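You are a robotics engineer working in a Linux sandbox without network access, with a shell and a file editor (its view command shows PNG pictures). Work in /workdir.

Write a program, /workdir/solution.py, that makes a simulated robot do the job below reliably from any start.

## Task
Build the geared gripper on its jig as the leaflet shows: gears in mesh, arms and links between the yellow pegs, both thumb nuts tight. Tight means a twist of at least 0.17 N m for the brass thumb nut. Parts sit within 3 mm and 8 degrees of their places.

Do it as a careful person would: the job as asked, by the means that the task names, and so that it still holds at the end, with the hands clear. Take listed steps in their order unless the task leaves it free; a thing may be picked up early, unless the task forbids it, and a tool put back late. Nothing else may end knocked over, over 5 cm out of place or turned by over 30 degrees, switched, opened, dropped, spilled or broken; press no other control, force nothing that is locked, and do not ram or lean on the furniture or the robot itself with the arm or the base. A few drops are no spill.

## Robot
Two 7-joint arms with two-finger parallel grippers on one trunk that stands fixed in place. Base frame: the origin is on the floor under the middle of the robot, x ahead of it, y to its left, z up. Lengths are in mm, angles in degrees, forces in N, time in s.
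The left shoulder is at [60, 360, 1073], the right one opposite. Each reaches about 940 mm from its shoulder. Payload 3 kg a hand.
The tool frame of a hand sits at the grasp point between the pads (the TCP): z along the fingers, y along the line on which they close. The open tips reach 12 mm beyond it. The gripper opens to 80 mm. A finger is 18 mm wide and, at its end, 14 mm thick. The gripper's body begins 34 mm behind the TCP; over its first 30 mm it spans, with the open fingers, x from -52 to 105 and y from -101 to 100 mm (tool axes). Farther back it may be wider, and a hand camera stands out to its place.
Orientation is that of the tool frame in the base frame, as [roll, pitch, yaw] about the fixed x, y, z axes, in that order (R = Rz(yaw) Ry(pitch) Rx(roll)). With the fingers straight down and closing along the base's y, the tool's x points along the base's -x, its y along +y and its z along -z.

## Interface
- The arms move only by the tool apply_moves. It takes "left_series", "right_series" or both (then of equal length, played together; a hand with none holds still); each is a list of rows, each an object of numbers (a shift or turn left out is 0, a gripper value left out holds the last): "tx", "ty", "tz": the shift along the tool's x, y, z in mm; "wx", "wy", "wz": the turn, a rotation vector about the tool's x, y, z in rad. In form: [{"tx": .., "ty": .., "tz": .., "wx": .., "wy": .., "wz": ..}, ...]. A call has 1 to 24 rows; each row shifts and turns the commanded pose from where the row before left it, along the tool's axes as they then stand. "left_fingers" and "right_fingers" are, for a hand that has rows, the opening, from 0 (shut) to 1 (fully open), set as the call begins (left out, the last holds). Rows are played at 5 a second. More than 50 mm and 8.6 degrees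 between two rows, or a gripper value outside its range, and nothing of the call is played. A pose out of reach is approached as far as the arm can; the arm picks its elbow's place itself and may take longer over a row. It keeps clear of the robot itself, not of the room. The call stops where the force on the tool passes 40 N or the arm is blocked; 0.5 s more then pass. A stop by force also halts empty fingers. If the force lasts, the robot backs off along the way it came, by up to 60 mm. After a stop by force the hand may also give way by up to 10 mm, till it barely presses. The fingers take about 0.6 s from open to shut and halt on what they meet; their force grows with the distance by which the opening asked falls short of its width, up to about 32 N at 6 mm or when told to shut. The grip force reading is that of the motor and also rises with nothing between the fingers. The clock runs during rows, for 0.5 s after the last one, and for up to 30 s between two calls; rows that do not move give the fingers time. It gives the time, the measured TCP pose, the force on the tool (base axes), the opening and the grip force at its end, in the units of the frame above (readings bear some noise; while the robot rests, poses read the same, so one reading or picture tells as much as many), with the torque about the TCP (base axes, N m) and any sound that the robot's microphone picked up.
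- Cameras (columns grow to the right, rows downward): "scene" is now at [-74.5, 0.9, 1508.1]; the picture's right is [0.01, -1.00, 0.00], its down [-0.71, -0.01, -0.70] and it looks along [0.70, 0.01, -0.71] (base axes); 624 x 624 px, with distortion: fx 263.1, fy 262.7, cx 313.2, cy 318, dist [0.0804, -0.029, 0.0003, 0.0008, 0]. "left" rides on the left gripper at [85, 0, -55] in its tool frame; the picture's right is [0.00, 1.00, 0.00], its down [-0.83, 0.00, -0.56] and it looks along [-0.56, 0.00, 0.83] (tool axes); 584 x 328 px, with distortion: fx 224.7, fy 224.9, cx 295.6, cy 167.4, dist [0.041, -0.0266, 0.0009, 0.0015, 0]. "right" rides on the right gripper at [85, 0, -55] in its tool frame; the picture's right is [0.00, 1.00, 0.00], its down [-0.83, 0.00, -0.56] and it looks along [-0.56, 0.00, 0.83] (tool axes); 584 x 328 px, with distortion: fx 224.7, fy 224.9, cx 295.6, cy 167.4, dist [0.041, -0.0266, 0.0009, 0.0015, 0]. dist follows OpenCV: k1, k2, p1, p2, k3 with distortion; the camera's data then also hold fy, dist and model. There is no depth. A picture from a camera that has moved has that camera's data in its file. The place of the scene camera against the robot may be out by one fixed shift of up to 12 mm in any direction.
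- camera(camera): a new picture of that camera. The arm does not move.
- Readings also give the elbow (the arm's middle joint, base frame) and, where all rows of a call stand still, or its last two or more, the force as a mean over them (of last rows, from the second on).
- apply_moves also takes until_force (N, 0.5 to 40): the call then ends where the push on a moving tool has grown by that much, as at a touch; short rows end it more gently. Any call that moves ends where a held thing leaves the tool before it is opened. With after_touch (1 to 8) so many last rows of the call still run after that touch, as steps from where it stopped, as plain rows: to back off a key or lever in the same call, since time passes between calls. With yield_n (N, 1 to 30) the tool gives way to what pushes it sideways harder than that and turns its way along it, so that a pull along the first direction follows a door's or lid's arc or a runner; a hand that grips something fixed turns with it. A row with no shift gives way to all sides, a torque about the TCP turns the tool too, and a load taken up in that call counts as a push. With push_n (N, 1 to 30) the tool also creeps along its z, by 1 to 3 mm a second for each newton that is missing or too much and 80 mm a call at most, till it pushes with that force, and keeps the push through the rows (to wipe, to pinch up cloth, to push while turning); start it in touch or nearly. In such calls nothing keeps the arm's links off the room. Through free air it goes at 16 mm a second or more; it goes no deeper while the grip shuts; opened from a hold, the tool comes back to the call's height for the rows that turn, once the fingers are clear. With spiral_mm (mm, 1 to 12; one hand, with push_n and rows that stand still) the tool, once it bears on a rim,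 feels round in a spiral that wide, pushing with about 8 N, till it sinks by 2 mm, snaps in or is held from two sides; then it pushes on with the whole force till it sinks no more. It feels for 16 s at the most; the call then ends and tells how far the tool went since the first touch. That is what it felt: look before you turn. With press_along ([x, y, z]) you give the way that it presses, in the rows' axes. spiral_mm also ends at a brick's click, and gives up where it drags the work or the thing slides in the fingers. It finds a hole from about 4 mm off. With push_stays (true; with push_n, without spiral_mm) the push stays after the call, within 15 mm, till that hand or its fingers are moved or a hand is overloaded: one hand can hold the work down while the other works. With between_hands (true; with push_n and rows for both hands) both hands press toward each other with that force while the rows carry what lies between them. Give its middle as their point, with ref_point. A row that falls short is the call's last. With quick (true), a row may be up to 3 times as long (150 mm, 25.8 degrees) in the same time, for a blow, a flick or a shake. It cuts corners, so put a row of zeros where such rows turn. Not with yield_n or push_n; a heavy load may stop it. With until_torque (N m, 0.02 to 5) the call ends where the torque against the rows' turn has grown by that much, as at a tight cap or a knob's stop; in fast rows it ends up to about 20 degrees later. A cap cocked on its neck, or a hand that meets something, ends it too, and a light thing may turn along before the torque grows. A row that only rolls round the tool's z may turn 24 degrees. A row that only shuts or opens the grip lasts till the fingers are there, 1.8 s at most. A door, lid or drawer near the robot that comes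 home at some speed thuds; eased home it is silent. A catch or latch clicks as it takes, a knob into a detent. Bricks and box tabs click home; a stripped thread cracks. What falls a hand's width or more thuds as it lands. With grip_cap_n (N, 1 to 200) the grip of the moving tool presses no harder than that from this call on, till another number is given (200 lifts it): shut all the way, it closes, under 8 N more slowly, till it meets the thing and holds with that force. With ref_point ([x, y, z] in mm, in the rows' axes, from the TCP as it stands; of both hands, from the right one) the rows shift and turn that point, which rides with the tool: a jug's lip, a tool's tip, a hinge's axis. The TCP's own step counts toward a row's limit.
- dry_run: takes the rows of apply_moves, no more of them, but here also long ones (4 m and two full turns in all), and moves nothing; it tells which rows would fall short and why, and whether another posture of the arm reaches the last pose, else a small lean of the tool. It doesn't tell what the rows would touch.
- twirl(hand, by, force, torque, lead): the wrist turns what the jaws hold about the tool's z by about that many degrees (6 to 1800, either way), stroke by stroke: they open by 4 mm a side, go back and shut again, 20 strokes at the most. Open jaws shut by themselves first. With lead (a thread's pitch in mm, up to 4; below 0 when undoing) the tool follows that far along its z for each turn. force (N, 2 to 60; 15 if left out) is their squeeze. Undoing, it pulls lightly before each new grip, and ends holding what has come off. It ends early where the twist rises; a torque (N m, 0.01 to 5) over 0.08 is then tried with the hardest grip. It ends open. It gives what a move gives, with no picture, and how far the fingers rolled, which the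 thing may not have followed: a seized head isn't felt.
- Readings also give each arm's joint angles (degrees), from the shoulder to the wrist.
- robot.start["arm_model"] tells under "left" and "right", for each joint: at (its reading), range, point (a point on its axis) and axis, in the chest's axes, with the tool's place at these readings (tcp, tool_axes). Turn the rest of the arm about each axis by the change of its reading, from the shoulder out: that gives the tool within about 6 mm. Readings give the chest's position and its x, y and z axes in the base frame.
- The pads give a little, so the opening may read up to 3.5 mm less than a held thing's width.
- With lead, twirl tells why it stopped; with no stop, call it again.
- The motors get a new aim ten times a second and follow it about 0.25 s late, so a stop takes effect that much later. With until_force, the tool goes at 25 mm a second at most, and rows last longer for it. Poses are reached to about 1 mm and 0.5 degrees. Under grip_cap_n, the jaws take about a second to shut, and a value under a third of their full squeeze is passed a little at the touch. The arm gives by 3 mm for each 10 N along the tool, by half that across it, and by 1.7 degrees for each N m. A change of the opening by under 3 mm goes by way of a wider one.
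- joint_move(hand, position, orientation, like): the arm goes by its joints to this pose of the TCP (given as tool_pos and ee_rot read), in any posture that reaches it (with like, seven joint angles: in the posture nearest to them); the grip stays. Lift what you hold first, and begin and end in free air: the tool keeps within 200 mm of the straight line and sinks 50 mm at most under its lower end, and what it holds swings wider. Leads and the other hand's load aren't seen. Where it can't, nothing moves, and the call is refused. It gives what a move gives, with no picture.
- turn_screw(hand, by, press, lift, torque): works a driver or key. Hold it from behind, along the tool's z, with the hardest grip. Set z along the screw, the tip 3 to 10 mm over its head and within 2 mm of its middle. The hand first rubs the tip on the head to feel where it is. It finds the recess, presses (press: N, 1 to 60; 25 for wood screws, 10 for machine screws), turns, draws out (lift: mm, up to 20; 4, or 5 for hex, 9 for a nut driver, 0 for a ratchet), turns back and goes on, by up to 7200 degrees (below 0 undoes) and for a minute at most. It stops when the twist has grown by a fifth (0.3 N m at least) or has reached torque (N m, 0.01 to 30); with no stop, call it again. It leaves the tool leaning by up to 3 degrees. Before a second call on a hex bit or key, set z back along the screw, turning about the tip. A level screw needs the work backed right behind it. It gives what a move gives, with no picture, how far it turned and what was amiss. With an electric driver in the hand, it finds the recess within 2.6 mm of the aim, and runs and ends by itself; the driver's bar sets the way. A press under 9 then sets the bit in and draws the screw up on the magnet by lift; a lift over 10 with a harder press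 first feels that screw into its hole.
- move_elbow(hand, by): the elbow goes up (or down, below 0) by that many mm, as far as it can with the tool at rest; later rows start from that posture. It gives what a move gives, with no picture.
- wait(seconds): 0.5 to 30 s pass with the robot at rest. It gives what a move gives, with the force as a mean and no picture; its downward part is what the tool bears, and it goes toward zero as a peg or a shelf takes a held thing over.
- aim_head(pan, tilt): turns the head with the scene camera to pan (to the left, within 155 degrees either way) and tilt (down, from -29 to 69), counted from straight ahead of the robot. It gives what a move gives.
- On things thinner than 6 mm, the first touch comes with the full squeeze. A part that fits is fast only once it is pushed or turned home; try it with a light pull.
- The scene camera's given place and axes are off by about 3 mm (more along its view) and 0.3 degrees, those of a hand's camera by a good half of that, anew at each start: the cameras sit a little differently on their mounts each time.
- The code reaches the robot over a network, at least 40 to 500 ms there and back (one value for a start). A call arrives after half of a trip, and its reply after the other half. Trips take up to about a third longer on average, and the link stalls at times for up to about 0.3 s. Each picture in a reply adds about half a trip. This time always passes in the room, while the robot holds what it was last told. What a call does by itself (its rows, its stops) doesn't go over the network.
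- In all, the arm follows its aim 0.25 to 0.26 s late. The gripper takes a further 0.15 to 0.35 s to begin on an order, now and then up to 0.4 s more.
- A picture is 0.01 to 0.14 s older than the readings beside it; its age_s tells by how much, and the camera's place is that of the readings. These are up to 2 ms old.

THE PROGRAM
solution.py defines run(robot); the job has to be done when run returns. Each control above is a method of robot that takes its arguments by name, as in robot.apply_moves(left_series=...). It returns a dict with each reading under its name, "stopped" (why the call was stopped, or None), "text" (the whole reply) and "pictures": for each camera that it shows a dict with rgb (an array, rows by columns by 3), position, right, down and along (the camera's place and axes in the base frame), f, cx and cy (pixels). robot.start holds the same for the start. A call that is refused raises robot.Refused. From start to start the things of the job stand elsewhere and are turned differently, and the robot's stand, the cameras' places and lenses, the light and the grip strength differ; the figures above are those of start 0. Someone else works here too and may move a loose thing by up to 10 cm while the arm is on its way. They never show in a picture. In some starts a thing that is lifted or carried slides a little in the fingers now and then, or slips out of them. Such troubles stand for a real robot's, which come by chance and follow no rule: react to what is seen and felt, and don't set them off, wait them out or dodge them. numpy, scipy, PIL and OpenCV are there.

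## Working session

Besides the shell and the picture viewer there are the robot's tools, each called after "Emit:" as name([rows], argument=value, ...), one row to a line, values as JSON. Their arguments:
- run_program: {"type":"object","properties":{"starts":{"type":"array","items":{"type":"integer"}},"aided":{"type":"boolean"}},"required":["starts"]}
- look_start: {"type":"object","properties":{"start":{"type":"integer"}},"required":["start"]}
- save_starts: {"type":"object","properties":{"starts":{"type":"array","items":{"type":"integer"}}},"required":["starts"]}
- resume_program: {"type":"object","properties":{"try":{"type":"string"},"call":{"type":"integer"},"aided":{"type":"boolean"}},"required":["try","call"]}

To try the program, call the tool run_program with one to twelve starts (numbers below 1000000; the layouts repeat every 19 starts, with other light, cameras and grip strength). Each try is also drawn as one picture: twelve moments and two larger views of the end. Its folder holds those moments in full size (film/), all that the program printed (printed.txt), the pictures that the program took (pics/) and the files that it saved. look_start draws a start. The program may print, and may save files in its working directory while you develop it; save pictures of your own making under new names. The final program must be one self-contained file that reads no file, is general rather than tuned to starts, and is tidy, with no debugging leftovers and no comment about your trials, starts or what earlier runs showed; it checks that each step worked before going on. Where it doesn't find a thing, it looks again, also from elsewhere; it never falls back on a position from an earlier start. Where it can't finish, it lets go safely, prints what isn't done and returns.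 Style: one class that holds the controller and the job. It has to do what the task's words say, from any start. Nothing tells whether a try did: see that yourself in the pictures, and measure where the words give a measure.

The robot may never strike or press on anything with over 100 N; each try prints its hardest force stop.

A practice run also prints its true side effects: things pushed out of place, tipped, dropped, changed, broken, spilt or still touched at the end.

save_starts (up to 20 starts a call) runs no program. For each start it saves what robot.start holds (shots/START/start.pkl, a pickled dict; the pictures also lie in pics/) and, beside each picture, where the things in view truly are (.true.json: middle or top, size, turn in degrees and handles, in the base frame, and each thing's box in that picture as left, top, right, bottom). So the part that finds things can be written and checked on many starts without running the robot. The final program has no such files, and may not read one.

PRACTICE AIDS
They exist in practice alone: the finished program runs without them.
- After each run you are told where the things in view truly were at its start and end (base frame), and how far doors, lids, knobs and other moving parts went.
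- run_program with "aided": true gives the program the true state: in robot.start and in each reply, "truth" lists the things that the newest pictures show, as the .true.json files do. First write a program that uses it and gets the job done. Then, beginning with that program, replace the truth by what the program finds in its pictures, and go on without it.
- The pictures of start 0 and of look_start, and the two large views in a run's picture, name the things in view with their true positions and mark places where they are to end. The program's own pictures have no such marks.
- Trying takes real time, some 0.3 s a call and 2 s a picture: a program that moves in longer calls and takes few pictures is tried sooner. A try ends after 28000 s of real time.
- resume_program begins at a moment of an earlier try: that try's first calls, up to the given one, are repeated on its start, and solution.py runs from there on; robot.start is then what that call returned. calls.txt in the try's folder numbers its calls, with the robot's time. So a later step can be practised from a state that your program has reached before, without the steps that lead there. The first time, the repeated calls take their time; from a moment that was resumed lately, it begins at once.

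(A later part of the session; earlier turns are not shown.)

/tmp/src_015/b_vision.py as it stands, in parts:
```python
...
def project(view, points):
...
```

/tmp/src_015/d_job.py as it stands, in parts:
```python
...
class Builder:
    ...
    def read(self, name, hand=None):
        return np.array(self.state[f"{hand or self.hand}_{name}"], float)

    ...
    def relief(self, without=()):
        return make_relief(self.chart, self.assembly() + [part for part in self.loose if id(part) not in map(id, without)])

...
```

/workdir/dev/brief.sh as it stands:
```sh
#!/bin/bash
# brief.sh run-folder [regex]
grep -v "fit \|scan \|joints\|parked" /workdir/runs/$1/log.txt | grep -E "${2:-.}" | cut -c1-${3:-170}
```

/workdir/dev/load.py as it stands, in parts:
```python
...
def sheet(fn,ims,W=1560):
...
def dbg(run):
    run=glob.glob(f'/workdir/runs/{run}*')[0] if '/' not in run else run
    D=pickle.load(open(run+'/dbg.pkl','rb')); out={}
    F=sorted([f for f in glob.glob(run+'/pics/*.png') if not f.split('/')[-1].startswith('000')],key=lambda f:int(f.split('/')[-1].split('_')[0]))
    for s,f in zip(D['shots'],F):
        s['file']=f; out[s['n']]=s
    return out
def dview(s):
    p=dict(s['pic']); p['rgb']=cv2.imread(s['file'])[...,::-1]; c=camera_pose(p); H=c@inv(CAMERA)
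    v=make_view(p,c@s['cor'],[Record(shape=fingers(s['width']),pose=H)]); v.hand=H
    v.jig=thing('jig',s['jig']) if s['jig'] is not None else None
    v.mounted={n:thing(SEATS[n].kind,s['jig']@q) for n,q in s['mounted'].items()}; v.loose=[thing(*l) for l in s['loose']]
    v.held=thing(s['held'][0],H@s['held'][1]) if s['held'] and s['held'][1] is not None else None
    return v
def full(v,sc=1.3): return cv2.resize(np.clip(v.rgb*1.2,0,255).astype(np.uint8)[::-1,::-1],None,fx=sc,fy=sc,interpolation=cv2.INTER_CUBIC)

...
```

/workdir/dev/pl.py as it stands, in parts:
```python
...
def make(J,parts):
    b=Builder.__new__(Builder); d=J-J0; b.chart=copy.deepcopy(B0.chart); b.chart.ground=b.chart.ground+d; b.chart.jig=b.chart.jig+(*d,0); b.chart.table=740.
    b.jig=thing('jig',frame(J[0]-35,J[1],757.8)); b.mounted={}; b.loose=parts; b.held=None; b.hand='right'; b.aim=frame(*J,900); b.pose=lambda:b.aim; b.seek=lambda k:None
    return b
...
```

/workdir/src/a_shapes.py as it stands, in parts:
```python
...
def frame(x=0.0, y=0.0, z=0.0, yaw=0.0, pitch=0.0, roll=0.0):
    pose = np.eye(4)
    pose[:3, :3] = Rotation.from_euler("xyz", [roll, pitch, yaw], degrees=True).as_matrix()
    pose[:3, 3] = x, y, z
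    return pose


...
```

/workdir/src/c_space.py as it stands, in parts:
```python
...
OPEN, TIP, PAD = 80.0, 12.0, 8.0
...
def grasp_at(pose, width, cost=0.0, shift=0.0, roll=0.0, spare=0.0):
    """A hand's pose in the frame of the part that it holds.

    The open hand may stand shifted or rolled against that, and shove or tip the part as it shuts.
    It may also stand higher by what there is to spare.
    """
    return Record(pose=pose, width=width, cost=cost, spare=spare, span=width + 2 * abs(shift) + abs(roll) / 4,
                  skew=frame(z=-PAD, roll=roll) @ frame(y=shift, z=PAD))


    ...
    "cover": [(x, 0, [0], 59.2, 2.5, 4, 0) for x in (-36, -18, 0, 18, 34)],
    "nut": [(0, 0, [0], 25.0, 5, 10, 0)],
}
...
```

```bash
cd /workdir && python - <<'E'
p='src/c_space.py'; s=open(p).read()
s=s.replace("skew=frame(z=-PAD, roll=roll) @ frame(y=shift, z=PAD))","skew=frame(0, shift, -PAD, roll=roll) @ frame(z=PAD))")
s=s.replace('"nut": [(0, 0, [0], 25.0, 5, 10, 0)],','"nut": [(0, 0, [0], 25.0, 2.5, 11, 0)],')
open(p,'w').write(s)
E
cd dev && python pl.py 4 5 12 9 && python - <<'E'
from pl import *
b=make(J0,[]); r=b.relief(); h=r.heights-740
def H(x,y): c,rr=np.rint(np.array([x,y])+J0-r.origin).astype(int); return h[rr,c]
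print('back',[(x,H(x,255)) for x in range(196,224,4)],[(x,H(x,-255)) for x in range(196,224,4)])
print('cab',[(y,H(0,y)) for y in range(-290,-400,-8)])
print('cab',[(y,H(150,y)) for y in range(-290,-400,-8)])
print('leaf',[(x,H(x,0).round()) for x in range(100,170,8)],[(y,H(150,y).round()) for y in range(204,232,4)],[(y,H(150,-y).round()) for y in range(204,232,4)])
for x in range(200,40,-16): print(x,[int(H(x,y)) for y in range(290,400,10)])
E
```

```text
4 [767.  90.] l4 l1{gear arm w13 o25 p0 r0}>l3 r4 l2 l4{link w13 o19 p0 r0}>l5 r2{left jaw w13 o25 p0 r0}>l2 r5{right jaw w22 o34 p15 r-0}>l2 l8 l1s29 l14{nut w25 o79 p0 r-5}>l1s29
5 [667. -10.] r3 l4 r5 r2 r2 r1 r8{right jaw w22 o56 p0 r5}>r1 l2 l1s29 FAIL[no hand has room to take the nut [([839.0, 243.0], -106)]]
12 [667. -10.] r3 l4 FAIL[no hand has room to take the pinion [([811.0, -266.0], 59)]] l2 l2 l1 r4{right jaw w13 o19 p0 r0}>r1 l2 l1s29 l1s29
9 [667.  40.] r3 l4 r13{pinion w12 o58 p0 r15}>r1 r2 r8{link w13 o17 p0 r0}>r2 r4{left jaw w22 o35 p0 r-5}>r1 r1{right jaw w22 o34 p0 r0}>r1 l6 l1s29 l4s29
back [(196, np.float64(0.0)), (200, np.float64(0.0)), (204, np.float64(0.0)), (208, np.float64(0.0)), (212, np.float64(0.0)), (216, np.float64(0.0)), (220, np.float64(200.0))] [(196, np.float64(0.0)), (200, np.float64(0.0)), (204, np.float64(0.0)), (208, np.float64(0.0)), (212, np.float64(0.0)), (216, np.float64(0.0)), (220, np.float64(200.0))]
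cab [(-290, np.float64(0.0)), (-298, np.float64(0.0)), (-306, np.float64(20.0)), (-314, np.float64(40.0)), (-322, np.float64(50.0)), (-330, np.float64(60.0)), (-338, np.float64(70.0)), (-346, np.float64(90.0)), (-354, np.float64(100.0)), (-362, np.float64(110.0)), (-370, np.float64(120.0)), (-378, np.float64(130.0)), (-386, np.float64(150.0)), (-394, np.float64(160.0))]
cab [(-290, np.float64(0.0)), (-298, np.float64(0.0)), (-306, np.float64(20.0)), (-314, np.float64(40.0)), (-322, np.float64(50.0)), (-330, np.float64(60.0)), (-338, np.float64(200.0)), (-346, np.float64(200.0)), (-354, np.float64(200.0)), (-362, np.float64(200.0)), (-370, np.float64(200.0)), (-378, np.float64(200.0)), (-386, np.float64(200.0)), (-394, np.float64(200.0))]
leaf [(100, np.float64(0.0)), (108, np.float64(0.0)), (116, np.float64(13.0)), (124, np.float64(40.0)), (132, np.float64(67.0)), (140, np.float64(93.0)), (148, np.float64(120.0)), (156, np.float64(147.0)), (164, np.float64(173.0))] [(204, np.float64(133.0)), (208, np.float64(133.0)), (212, np.float64(133.0)), (216, np.float64(133.0)), (220, np.float64(0.0)), (224, np.float64(0.0)), (228, np.float64(0.0))] [(204, np.float64(133.0)), (208, np.float64(133.0)), (212, np.float64(133.0)), (216, np.float64(133.0)), (220, np.float64(0.0)), (224, np.float64(0.0)), (228, np.float64(0.0))]
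200 [0, 0, 0, 0, 0, 0, 0, 0, 0, 0, 0]
184 [0, 0, 0, 0, 0, 0, 0, 0, 0, 0, 0]
168 [0, 0, 0, 0, 0, 0, 0, 0, 0, 0, 5]
152 [0, 0, 0, 0, 10, 10, 10, 10, 200, 200, 200]
136 [0, 0, 0, 0, 30, 30, 200, 200, 200, 200, 200]
120 [0, 0, 0, 0, 0, 0, 0, 200, 200, 200, 200]
104 [0, 0, 0, 0, 0, 0, 0, 0, 0, 200, 200]
88 [0, 0, 0, 0, 0, 0, 0, 0, 200, 200, 200]
72 [0, 0, 0, 0, 0, 60, 80, 120, 200, 200, 200]
56 [0, 0, 0, 0, 0, 0, 0, 0, 0, 0, 0]
```

```bash
cd /workdir/dev && python - <<'E'
from load import *
S=dbg('015_start9'); J=np.array([667.,40])
ims=[]
for k in (26,31):
    v=dview(S[k]); im=full(v,1.3).copy(); H,W=im.shape[:2]
    for x in range(40,241,20):
        for y in range(260,421,20):
            u=project(v,np.array([[J[0]+x,J[1]+y,740.]]))[0]; p=(int(W-(u[0]+.5)*1.3),int(H-(u[1]+.5)*1.3))
            cv2.circle(im,p,2,(255,255,0) if x%100==0 or y%100==0 else (0,255,0),-1)
    m=cv2.resize((v.masks['lit table']*255).astype(np.uint8)[::-1,::-1],(W,H))
    ims+=[im,np.dstack([m]*3)]
sheet('/tmp/r.png',ims,1520)
E
```

```text
(no output)
```

View /tmp/r.png

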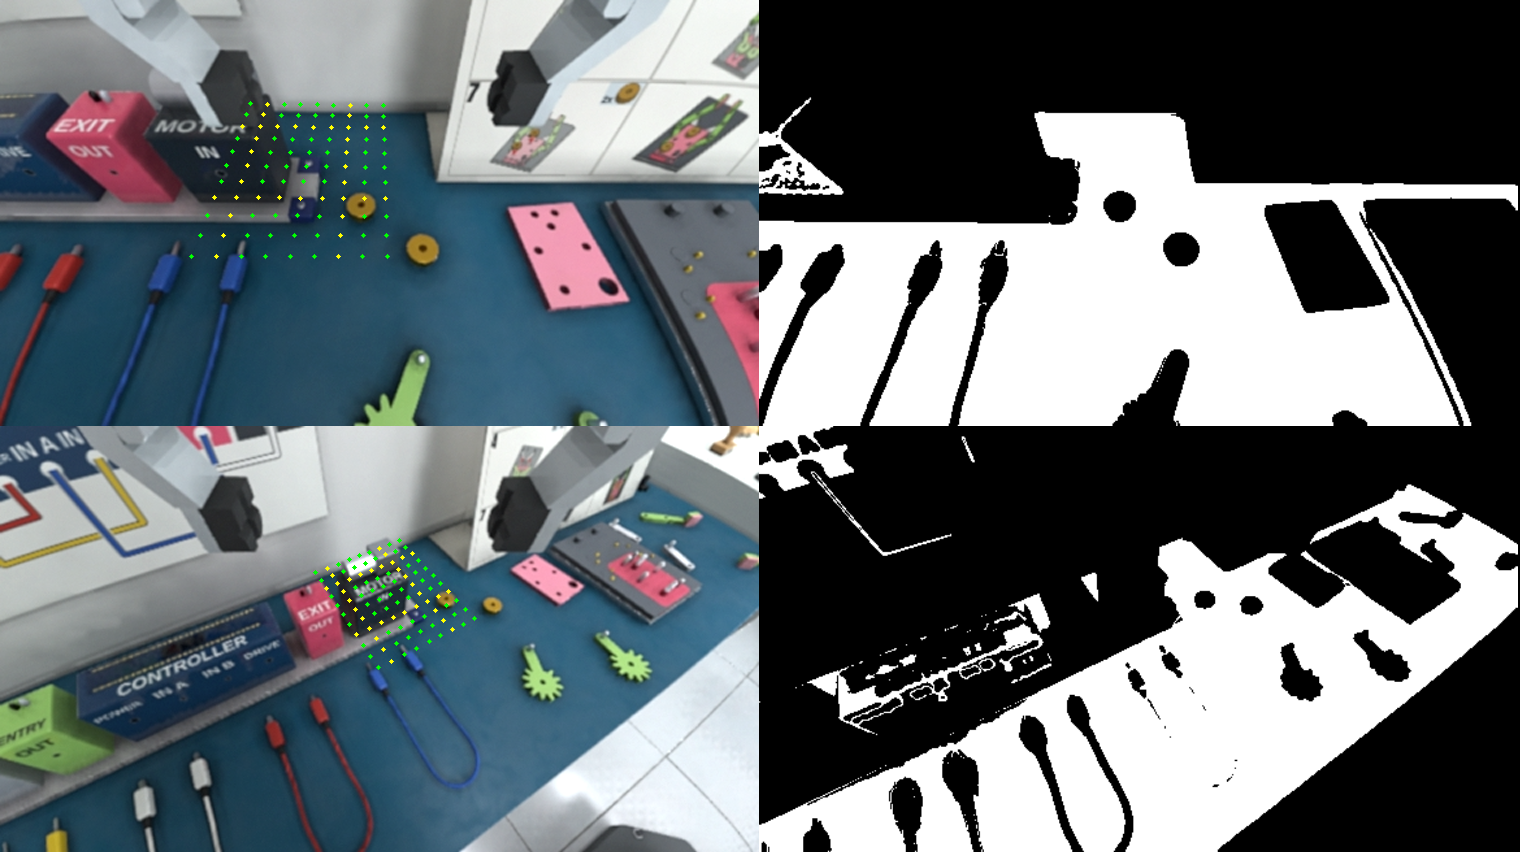

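```bash
cd /workdir && dev/brief.sh 015_start2 'turn|twist|TORQUE|tight|over .*nut' 200 | tail -62; echo; cat runs/016_start2/printed.txt | cut -c1-200 | head -70; cat dev/e1.py
```

```text
[ 901.7 #535] twist 0.247
front nut: tight with 0.25 N m after 6.0 turns
[ 937.5 #557] over rear nut err [-0.42 -0.29] lift 6.2 open 31.0
[ 955.2 #563] turn 260 z 800.2 F [1.7 1.3 3.2] T [0.02 0.03 0.03]
[ 976.3 #571] turn 260 z 796.2 F [ 0.2  0.  -3.1] T [-0.02 -0.01 -0.03]
[ 996.5 #579] turn 260 z 796.7 F [-0.8  3.5 -0.6] T [ 0.02  0.03 -0.02]
[1016.9 #587] turn 260 z 795.9 F [-1.   2.8  0. ] T [-0.02 -0.01  0.03]
[1036.6 #595] turn 260 z 795.5 F [-2.5  0.5  0.9] T [ 0.    0.01 -0.01]
[1055.8 #603] turn 260 z 796.9 F [-3.5  1.5 -0.3] T [-0.01 -0.02 -0.02]
[1076.2 #611] turn 260 z 796.7 F [-3.2  0.7  0.5] T [-0.03 -0.03 -0.01]
[1095.6 #619] turn 260 z 796.3 F [ 3.4  3.6 -0.3] T [ 0.03  0.02 -0.01]
[1105.5 #626]    reply TORQUE [] [597.2, 54.5, 796.7] F [0.7, 1.1, -0.2] T [-0.03, 0.0, -0.06]
[1109.9 #626] turn 84 z 796.2 F [ 0.7  1.1 -0.2] T [-0.03  0.   -0.06]
[1110.9 #627] turn 2 z 796.2 F [ 0.7 -0.7 -0.9] T [0.01 0.07 0.09]
[1113.8 #630] twist 0.053
[1114.8 #631] turn 2 z 796.2 F [ 0.  -1.  -0.6] T [0.02 0.02 0.05]
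[1117.8 #634] twist 0.050
[1118.8 #635] turn 2 z 796.2 F [ 0.4 -0.1  0.1] T [-0.03 -0.05  0.08]
[1121.7 #638] twist 0.067
[1122.7 #639] turn 2 z 796.2 F [ 0.2 -0.2  0. ] T [-0.07 -0.02  0.12]
[1125.6 #642] twist 0.100
[1126.6 #643] turn 2 z 796.2 F [-0.2 -1.5 -1.1] T [-0.05  0.02  0.15]
[1129.6 #646] twist 0.117
[1130.6 #647] turn 2 z 796.2 F [-0.7 -0.2  1. ] T [-0.02 -0.11  0.14]
[1133.6 #650] twist 0.090
[1134.5 #651] turn 2 z 796.2 F [1.  0.6 0.4] T [0.1  0.05 0.19]
[1137.5 #654] twist 0.127
[1138.5 #655] turn 2 z 796.2 F [0.1 0.7 0.5] T [ 0.1  -0.05  0.17]
[1141.5 #658] twist 0.123
[1142.5 #659] turn 2 z 796.2 F [-0.2 -0.6  1. ] T [ 0.06 -0.07  0.15]
[1145.5 #662] twist 0.213
[1146.5 #663] turn 2 z 796.1 F [-1.   0.5  1. ] T [0.01 0.03 0.31]
[1149.5 #666] twist 0.170
[1157.8 #673]    reply TORQUE [] [597.0, 53.9, 798.1] F [0.1, 0.6, -0.8] T [-0.07, -0.17, -0.18]
[1159.2 #673] turn 1 z 797.6 F [ 0.1  0.6 -0.8] T [-0.07 -0.17 -0.18]
[1160.2 #674] turn 1 z 797.6 F [-1.   0.2 -0.5] T [0.02 0.07 0.14]
[1163.2 #677] twist 0.047
[1164.2 #678] turn 2 z 797.5 F [-1.1  0.2  0. ] T [-0.04 -0.08  0.09]
[1167.2 #681] twist 0.053
[1168.2 #682] turn 2 z 797.5 F [-0.4 -0.5  1.4] T [0.   0.   0.08]
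[1171.2 #685] twist 0.020
[1178.3 #692]    reply TORQUE [] [597.1, 54.0, 797.3] F [0.0, 1.7, 0.8] T [0.08, 0.19, -0.2]
[1179.8 #692] turn 2 z 796.8 F [0.  1.7 0.8] T [ 0.08  0.19 -0.2 ]
[1180.8 #693] turn 1 z 796.8 F [-1.3  0.8  0.3] T [ 0.02 -0.02  0.11]
[1183.7 #696] twist 0.043
[1184.7 #697] turn 2 z 796.8 F [-0.6  0.4  0.7] T [-0.01  0.02  0.17]
[1187.7 #700] twist 0.130
[1188.7 #701] turn 2 z 796.8 F [-1.1  0.7  1.1] T [ 0.   -0.12  0.17]
[1191.6 #704] twist 0.127
[1192.6 #705] turn 2 z 796.7 F [ 0.  -1.6  0.2] T [-0.04 -0.07  0.28]
[1195.6 #708] twist 0.187
[1196.6 #709] turn 2 z 796.7 F [-0.8 -0.3  0.8] T [-0.01 -0.01  0.27]
[1199.5 #712] twist 0.180
[1200.5 #713] turn 2 z 796.7 F [0.4 0.9 0.1] T [0.01 0.02 0.24]
[1203.5 #716] twist 0.157
[1204.5 #717] turn 2 z 796.7 F [ 0.1 -0.5  0.2] T [0.06 0.09 0.29]
[1207.5 #720] twist 0.190
[1208.5 #721] turn 2 z 796.7 F [-0.4  0.3  0.9] T [ 0.01 -0.01  0.38]
[1211.6 #724] twist 0.210
[1212.6 #725] turn 2 z 796.7 F [-0.4 -0.5  0.2] T [-0.02 -0.05  0.43]
[1215.7 #728] twist 0.277
rear nut: tight with 0.28 N m after 6.0 turns

plain 0 0 at [0.1 0.6] -> [-0.7  0.7 -4.1] [179.7, -0.5, -141.8] [-2.1, -1.6, -0.6] stop 2.7
yield 0 0 at [ 0.  -0.5] -> [ 0.  -0.5 -2.2] [179.6, -0.8, -141.9] [-0.2, 1.1, 0.8] OK 5.6
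plain 0.7 0 at [1.  0.3] -> [ 1.1  0.2 -1.4] [179.6, -0.2, -141.8] [0.0, 0.8, 0.2] stop 2.6
yield 0.7 0 at [-0.2  0. ] -> [ -0.7   0.2 -10.7] [179.6, -0.3, -141.8] [-0.5, 0.1, 0.1] OK 5.8
plain 0.7 90 at [-0.5  0.3] -> [ -0.9   0.8 -11.7] [179.6, -0.3, -141.8] [-0.9, -0.3, 1.2] OK 5.6
yield 0.7 90 at [-0.5  0.5] -> [ -0.7   0.3 -12.6] [179.6, -0.3, -141.8] [0.0, 0.2, 0.3] OK 5.5
plain 0.7 180 at [-1.5  0.5] -> [ -1.4   0.1 -12.8] [179.9, 0.0, -141.8] [0.4, -0.9, -0.1] OK 5.6
yield 0.7 180 at [-0.4  0.2] -> [ -0.9   0.2 -11.3] [179.9, 0.0, -141.8] [0.2, -0.4, 0.2] OK 5.6
plain 0.7 270 at [0.2 0. ] -> [ -0.8  -0.3 -11.9] [179.8, 0.1, -142.0] [-0.2, 1.8, -1.1] OK 5.5
yield 0.7 270 at [ 0.1 -0.5] -> [ -0.4  -0.2 -11.5] [179.6, -0.3, -141.8] [-0.8, 0.5, 0.4] OK 5.6
plain 1.2 45 at [0.  0.7] -> [-0.6  0.3 -3.9] [179.8, 0.0, -141.9] [-0.6, -0.4, 0.0] stop 2.4
yield 1.2 45 at [0.6 0.6] -> [ 1.1  1.8 -2.3] [179.6, -1.1, -141.4] [0.5, 0.3, 2.4] OK 5.6
plain 1.2 135 at [-0.3  0.1] -> [ -1.3   0.5 -11.3] [179.6, -0.3, -141.9] [0.5, 0.0, -0.1] OK 5.6
yield 1.2 135 at [-1.2  0.6] -> [ -1.6   0.5 -11.5] [179.6, -0.2, -141.4] [0.0, -0.3, -0.5] OK 5.6
plain 1.2 225 at [-0.5 -1.1] -> [ -1.   -0.5 -12.2] [179.8, 0.2, -142.1] [0.2, 3.2, 0.7] OK 5.6
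yield 1.2 225 at [-0.3 -0.4] -> [ -0.8  -0.3 -10.8] [179.6, -0.2, -141.9] [-0.6, 0.0, 0.5] OK 5.6
plain 1.2 315 at [ 0.7 -0.1] -> [ 1.  -1.  -1.5] [179.6, -0.3, -141.5] [-1.3, -0.1, 0.7] stop 2.6
yield 1.2 315 at [ 0.6 -0.7] -> [-0.5  0.3 -4.3] [179.7, -1.0, -141.9] [-1.0, 0.5, 0.3] OK 5.7


def run(robot):
    np.set_printoptions(precision=2, suppress=True, linewidth=200)
    st=[robot.start]; H='right'
    def pose(): return frame(*st[0][H+'_tool_pos'], *st[0][H+'_ee_rot'][::-1]) @ TOOL
    def to(T,pace,start=None,**k):
        ps=way(H,pose() if start is None else start,T,pace); st[0]=robot.apply_moves(right_series=[row(a,b) for a,b in zip(ps,ps[1:])],**k)
    P0=raised(pose(),1.5)
    res={}
    for r,a in [(0,0),(.7,0),(.7,90),(.7,180),(.7,270),(1.2,45),(1.2,135),(1.2,225),(1.2,315)]:
        for mode,k in (('plain',{}),('yield',dict(yield_n=1))):
            T=frame(*polar(r,a))@P0
            to(raised(pose(),P0[2,3]+2-pose()[2,3]),2); to(T,2)
            e=(pose()-P0)[:2,3]; t=st[0]['time_s']
            to(raised(T,-12),0.5,start=T,until_force=4.5,**k)
            print(mode,r,a,'at',e,'->',(pose()-P0)[:3,3],st[0][H+'_ee_rot'],st[0][H+'_force'],'stop' if st[0]['stopped'] else 'OK',round(st[0]['time_s']-t,1))
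```

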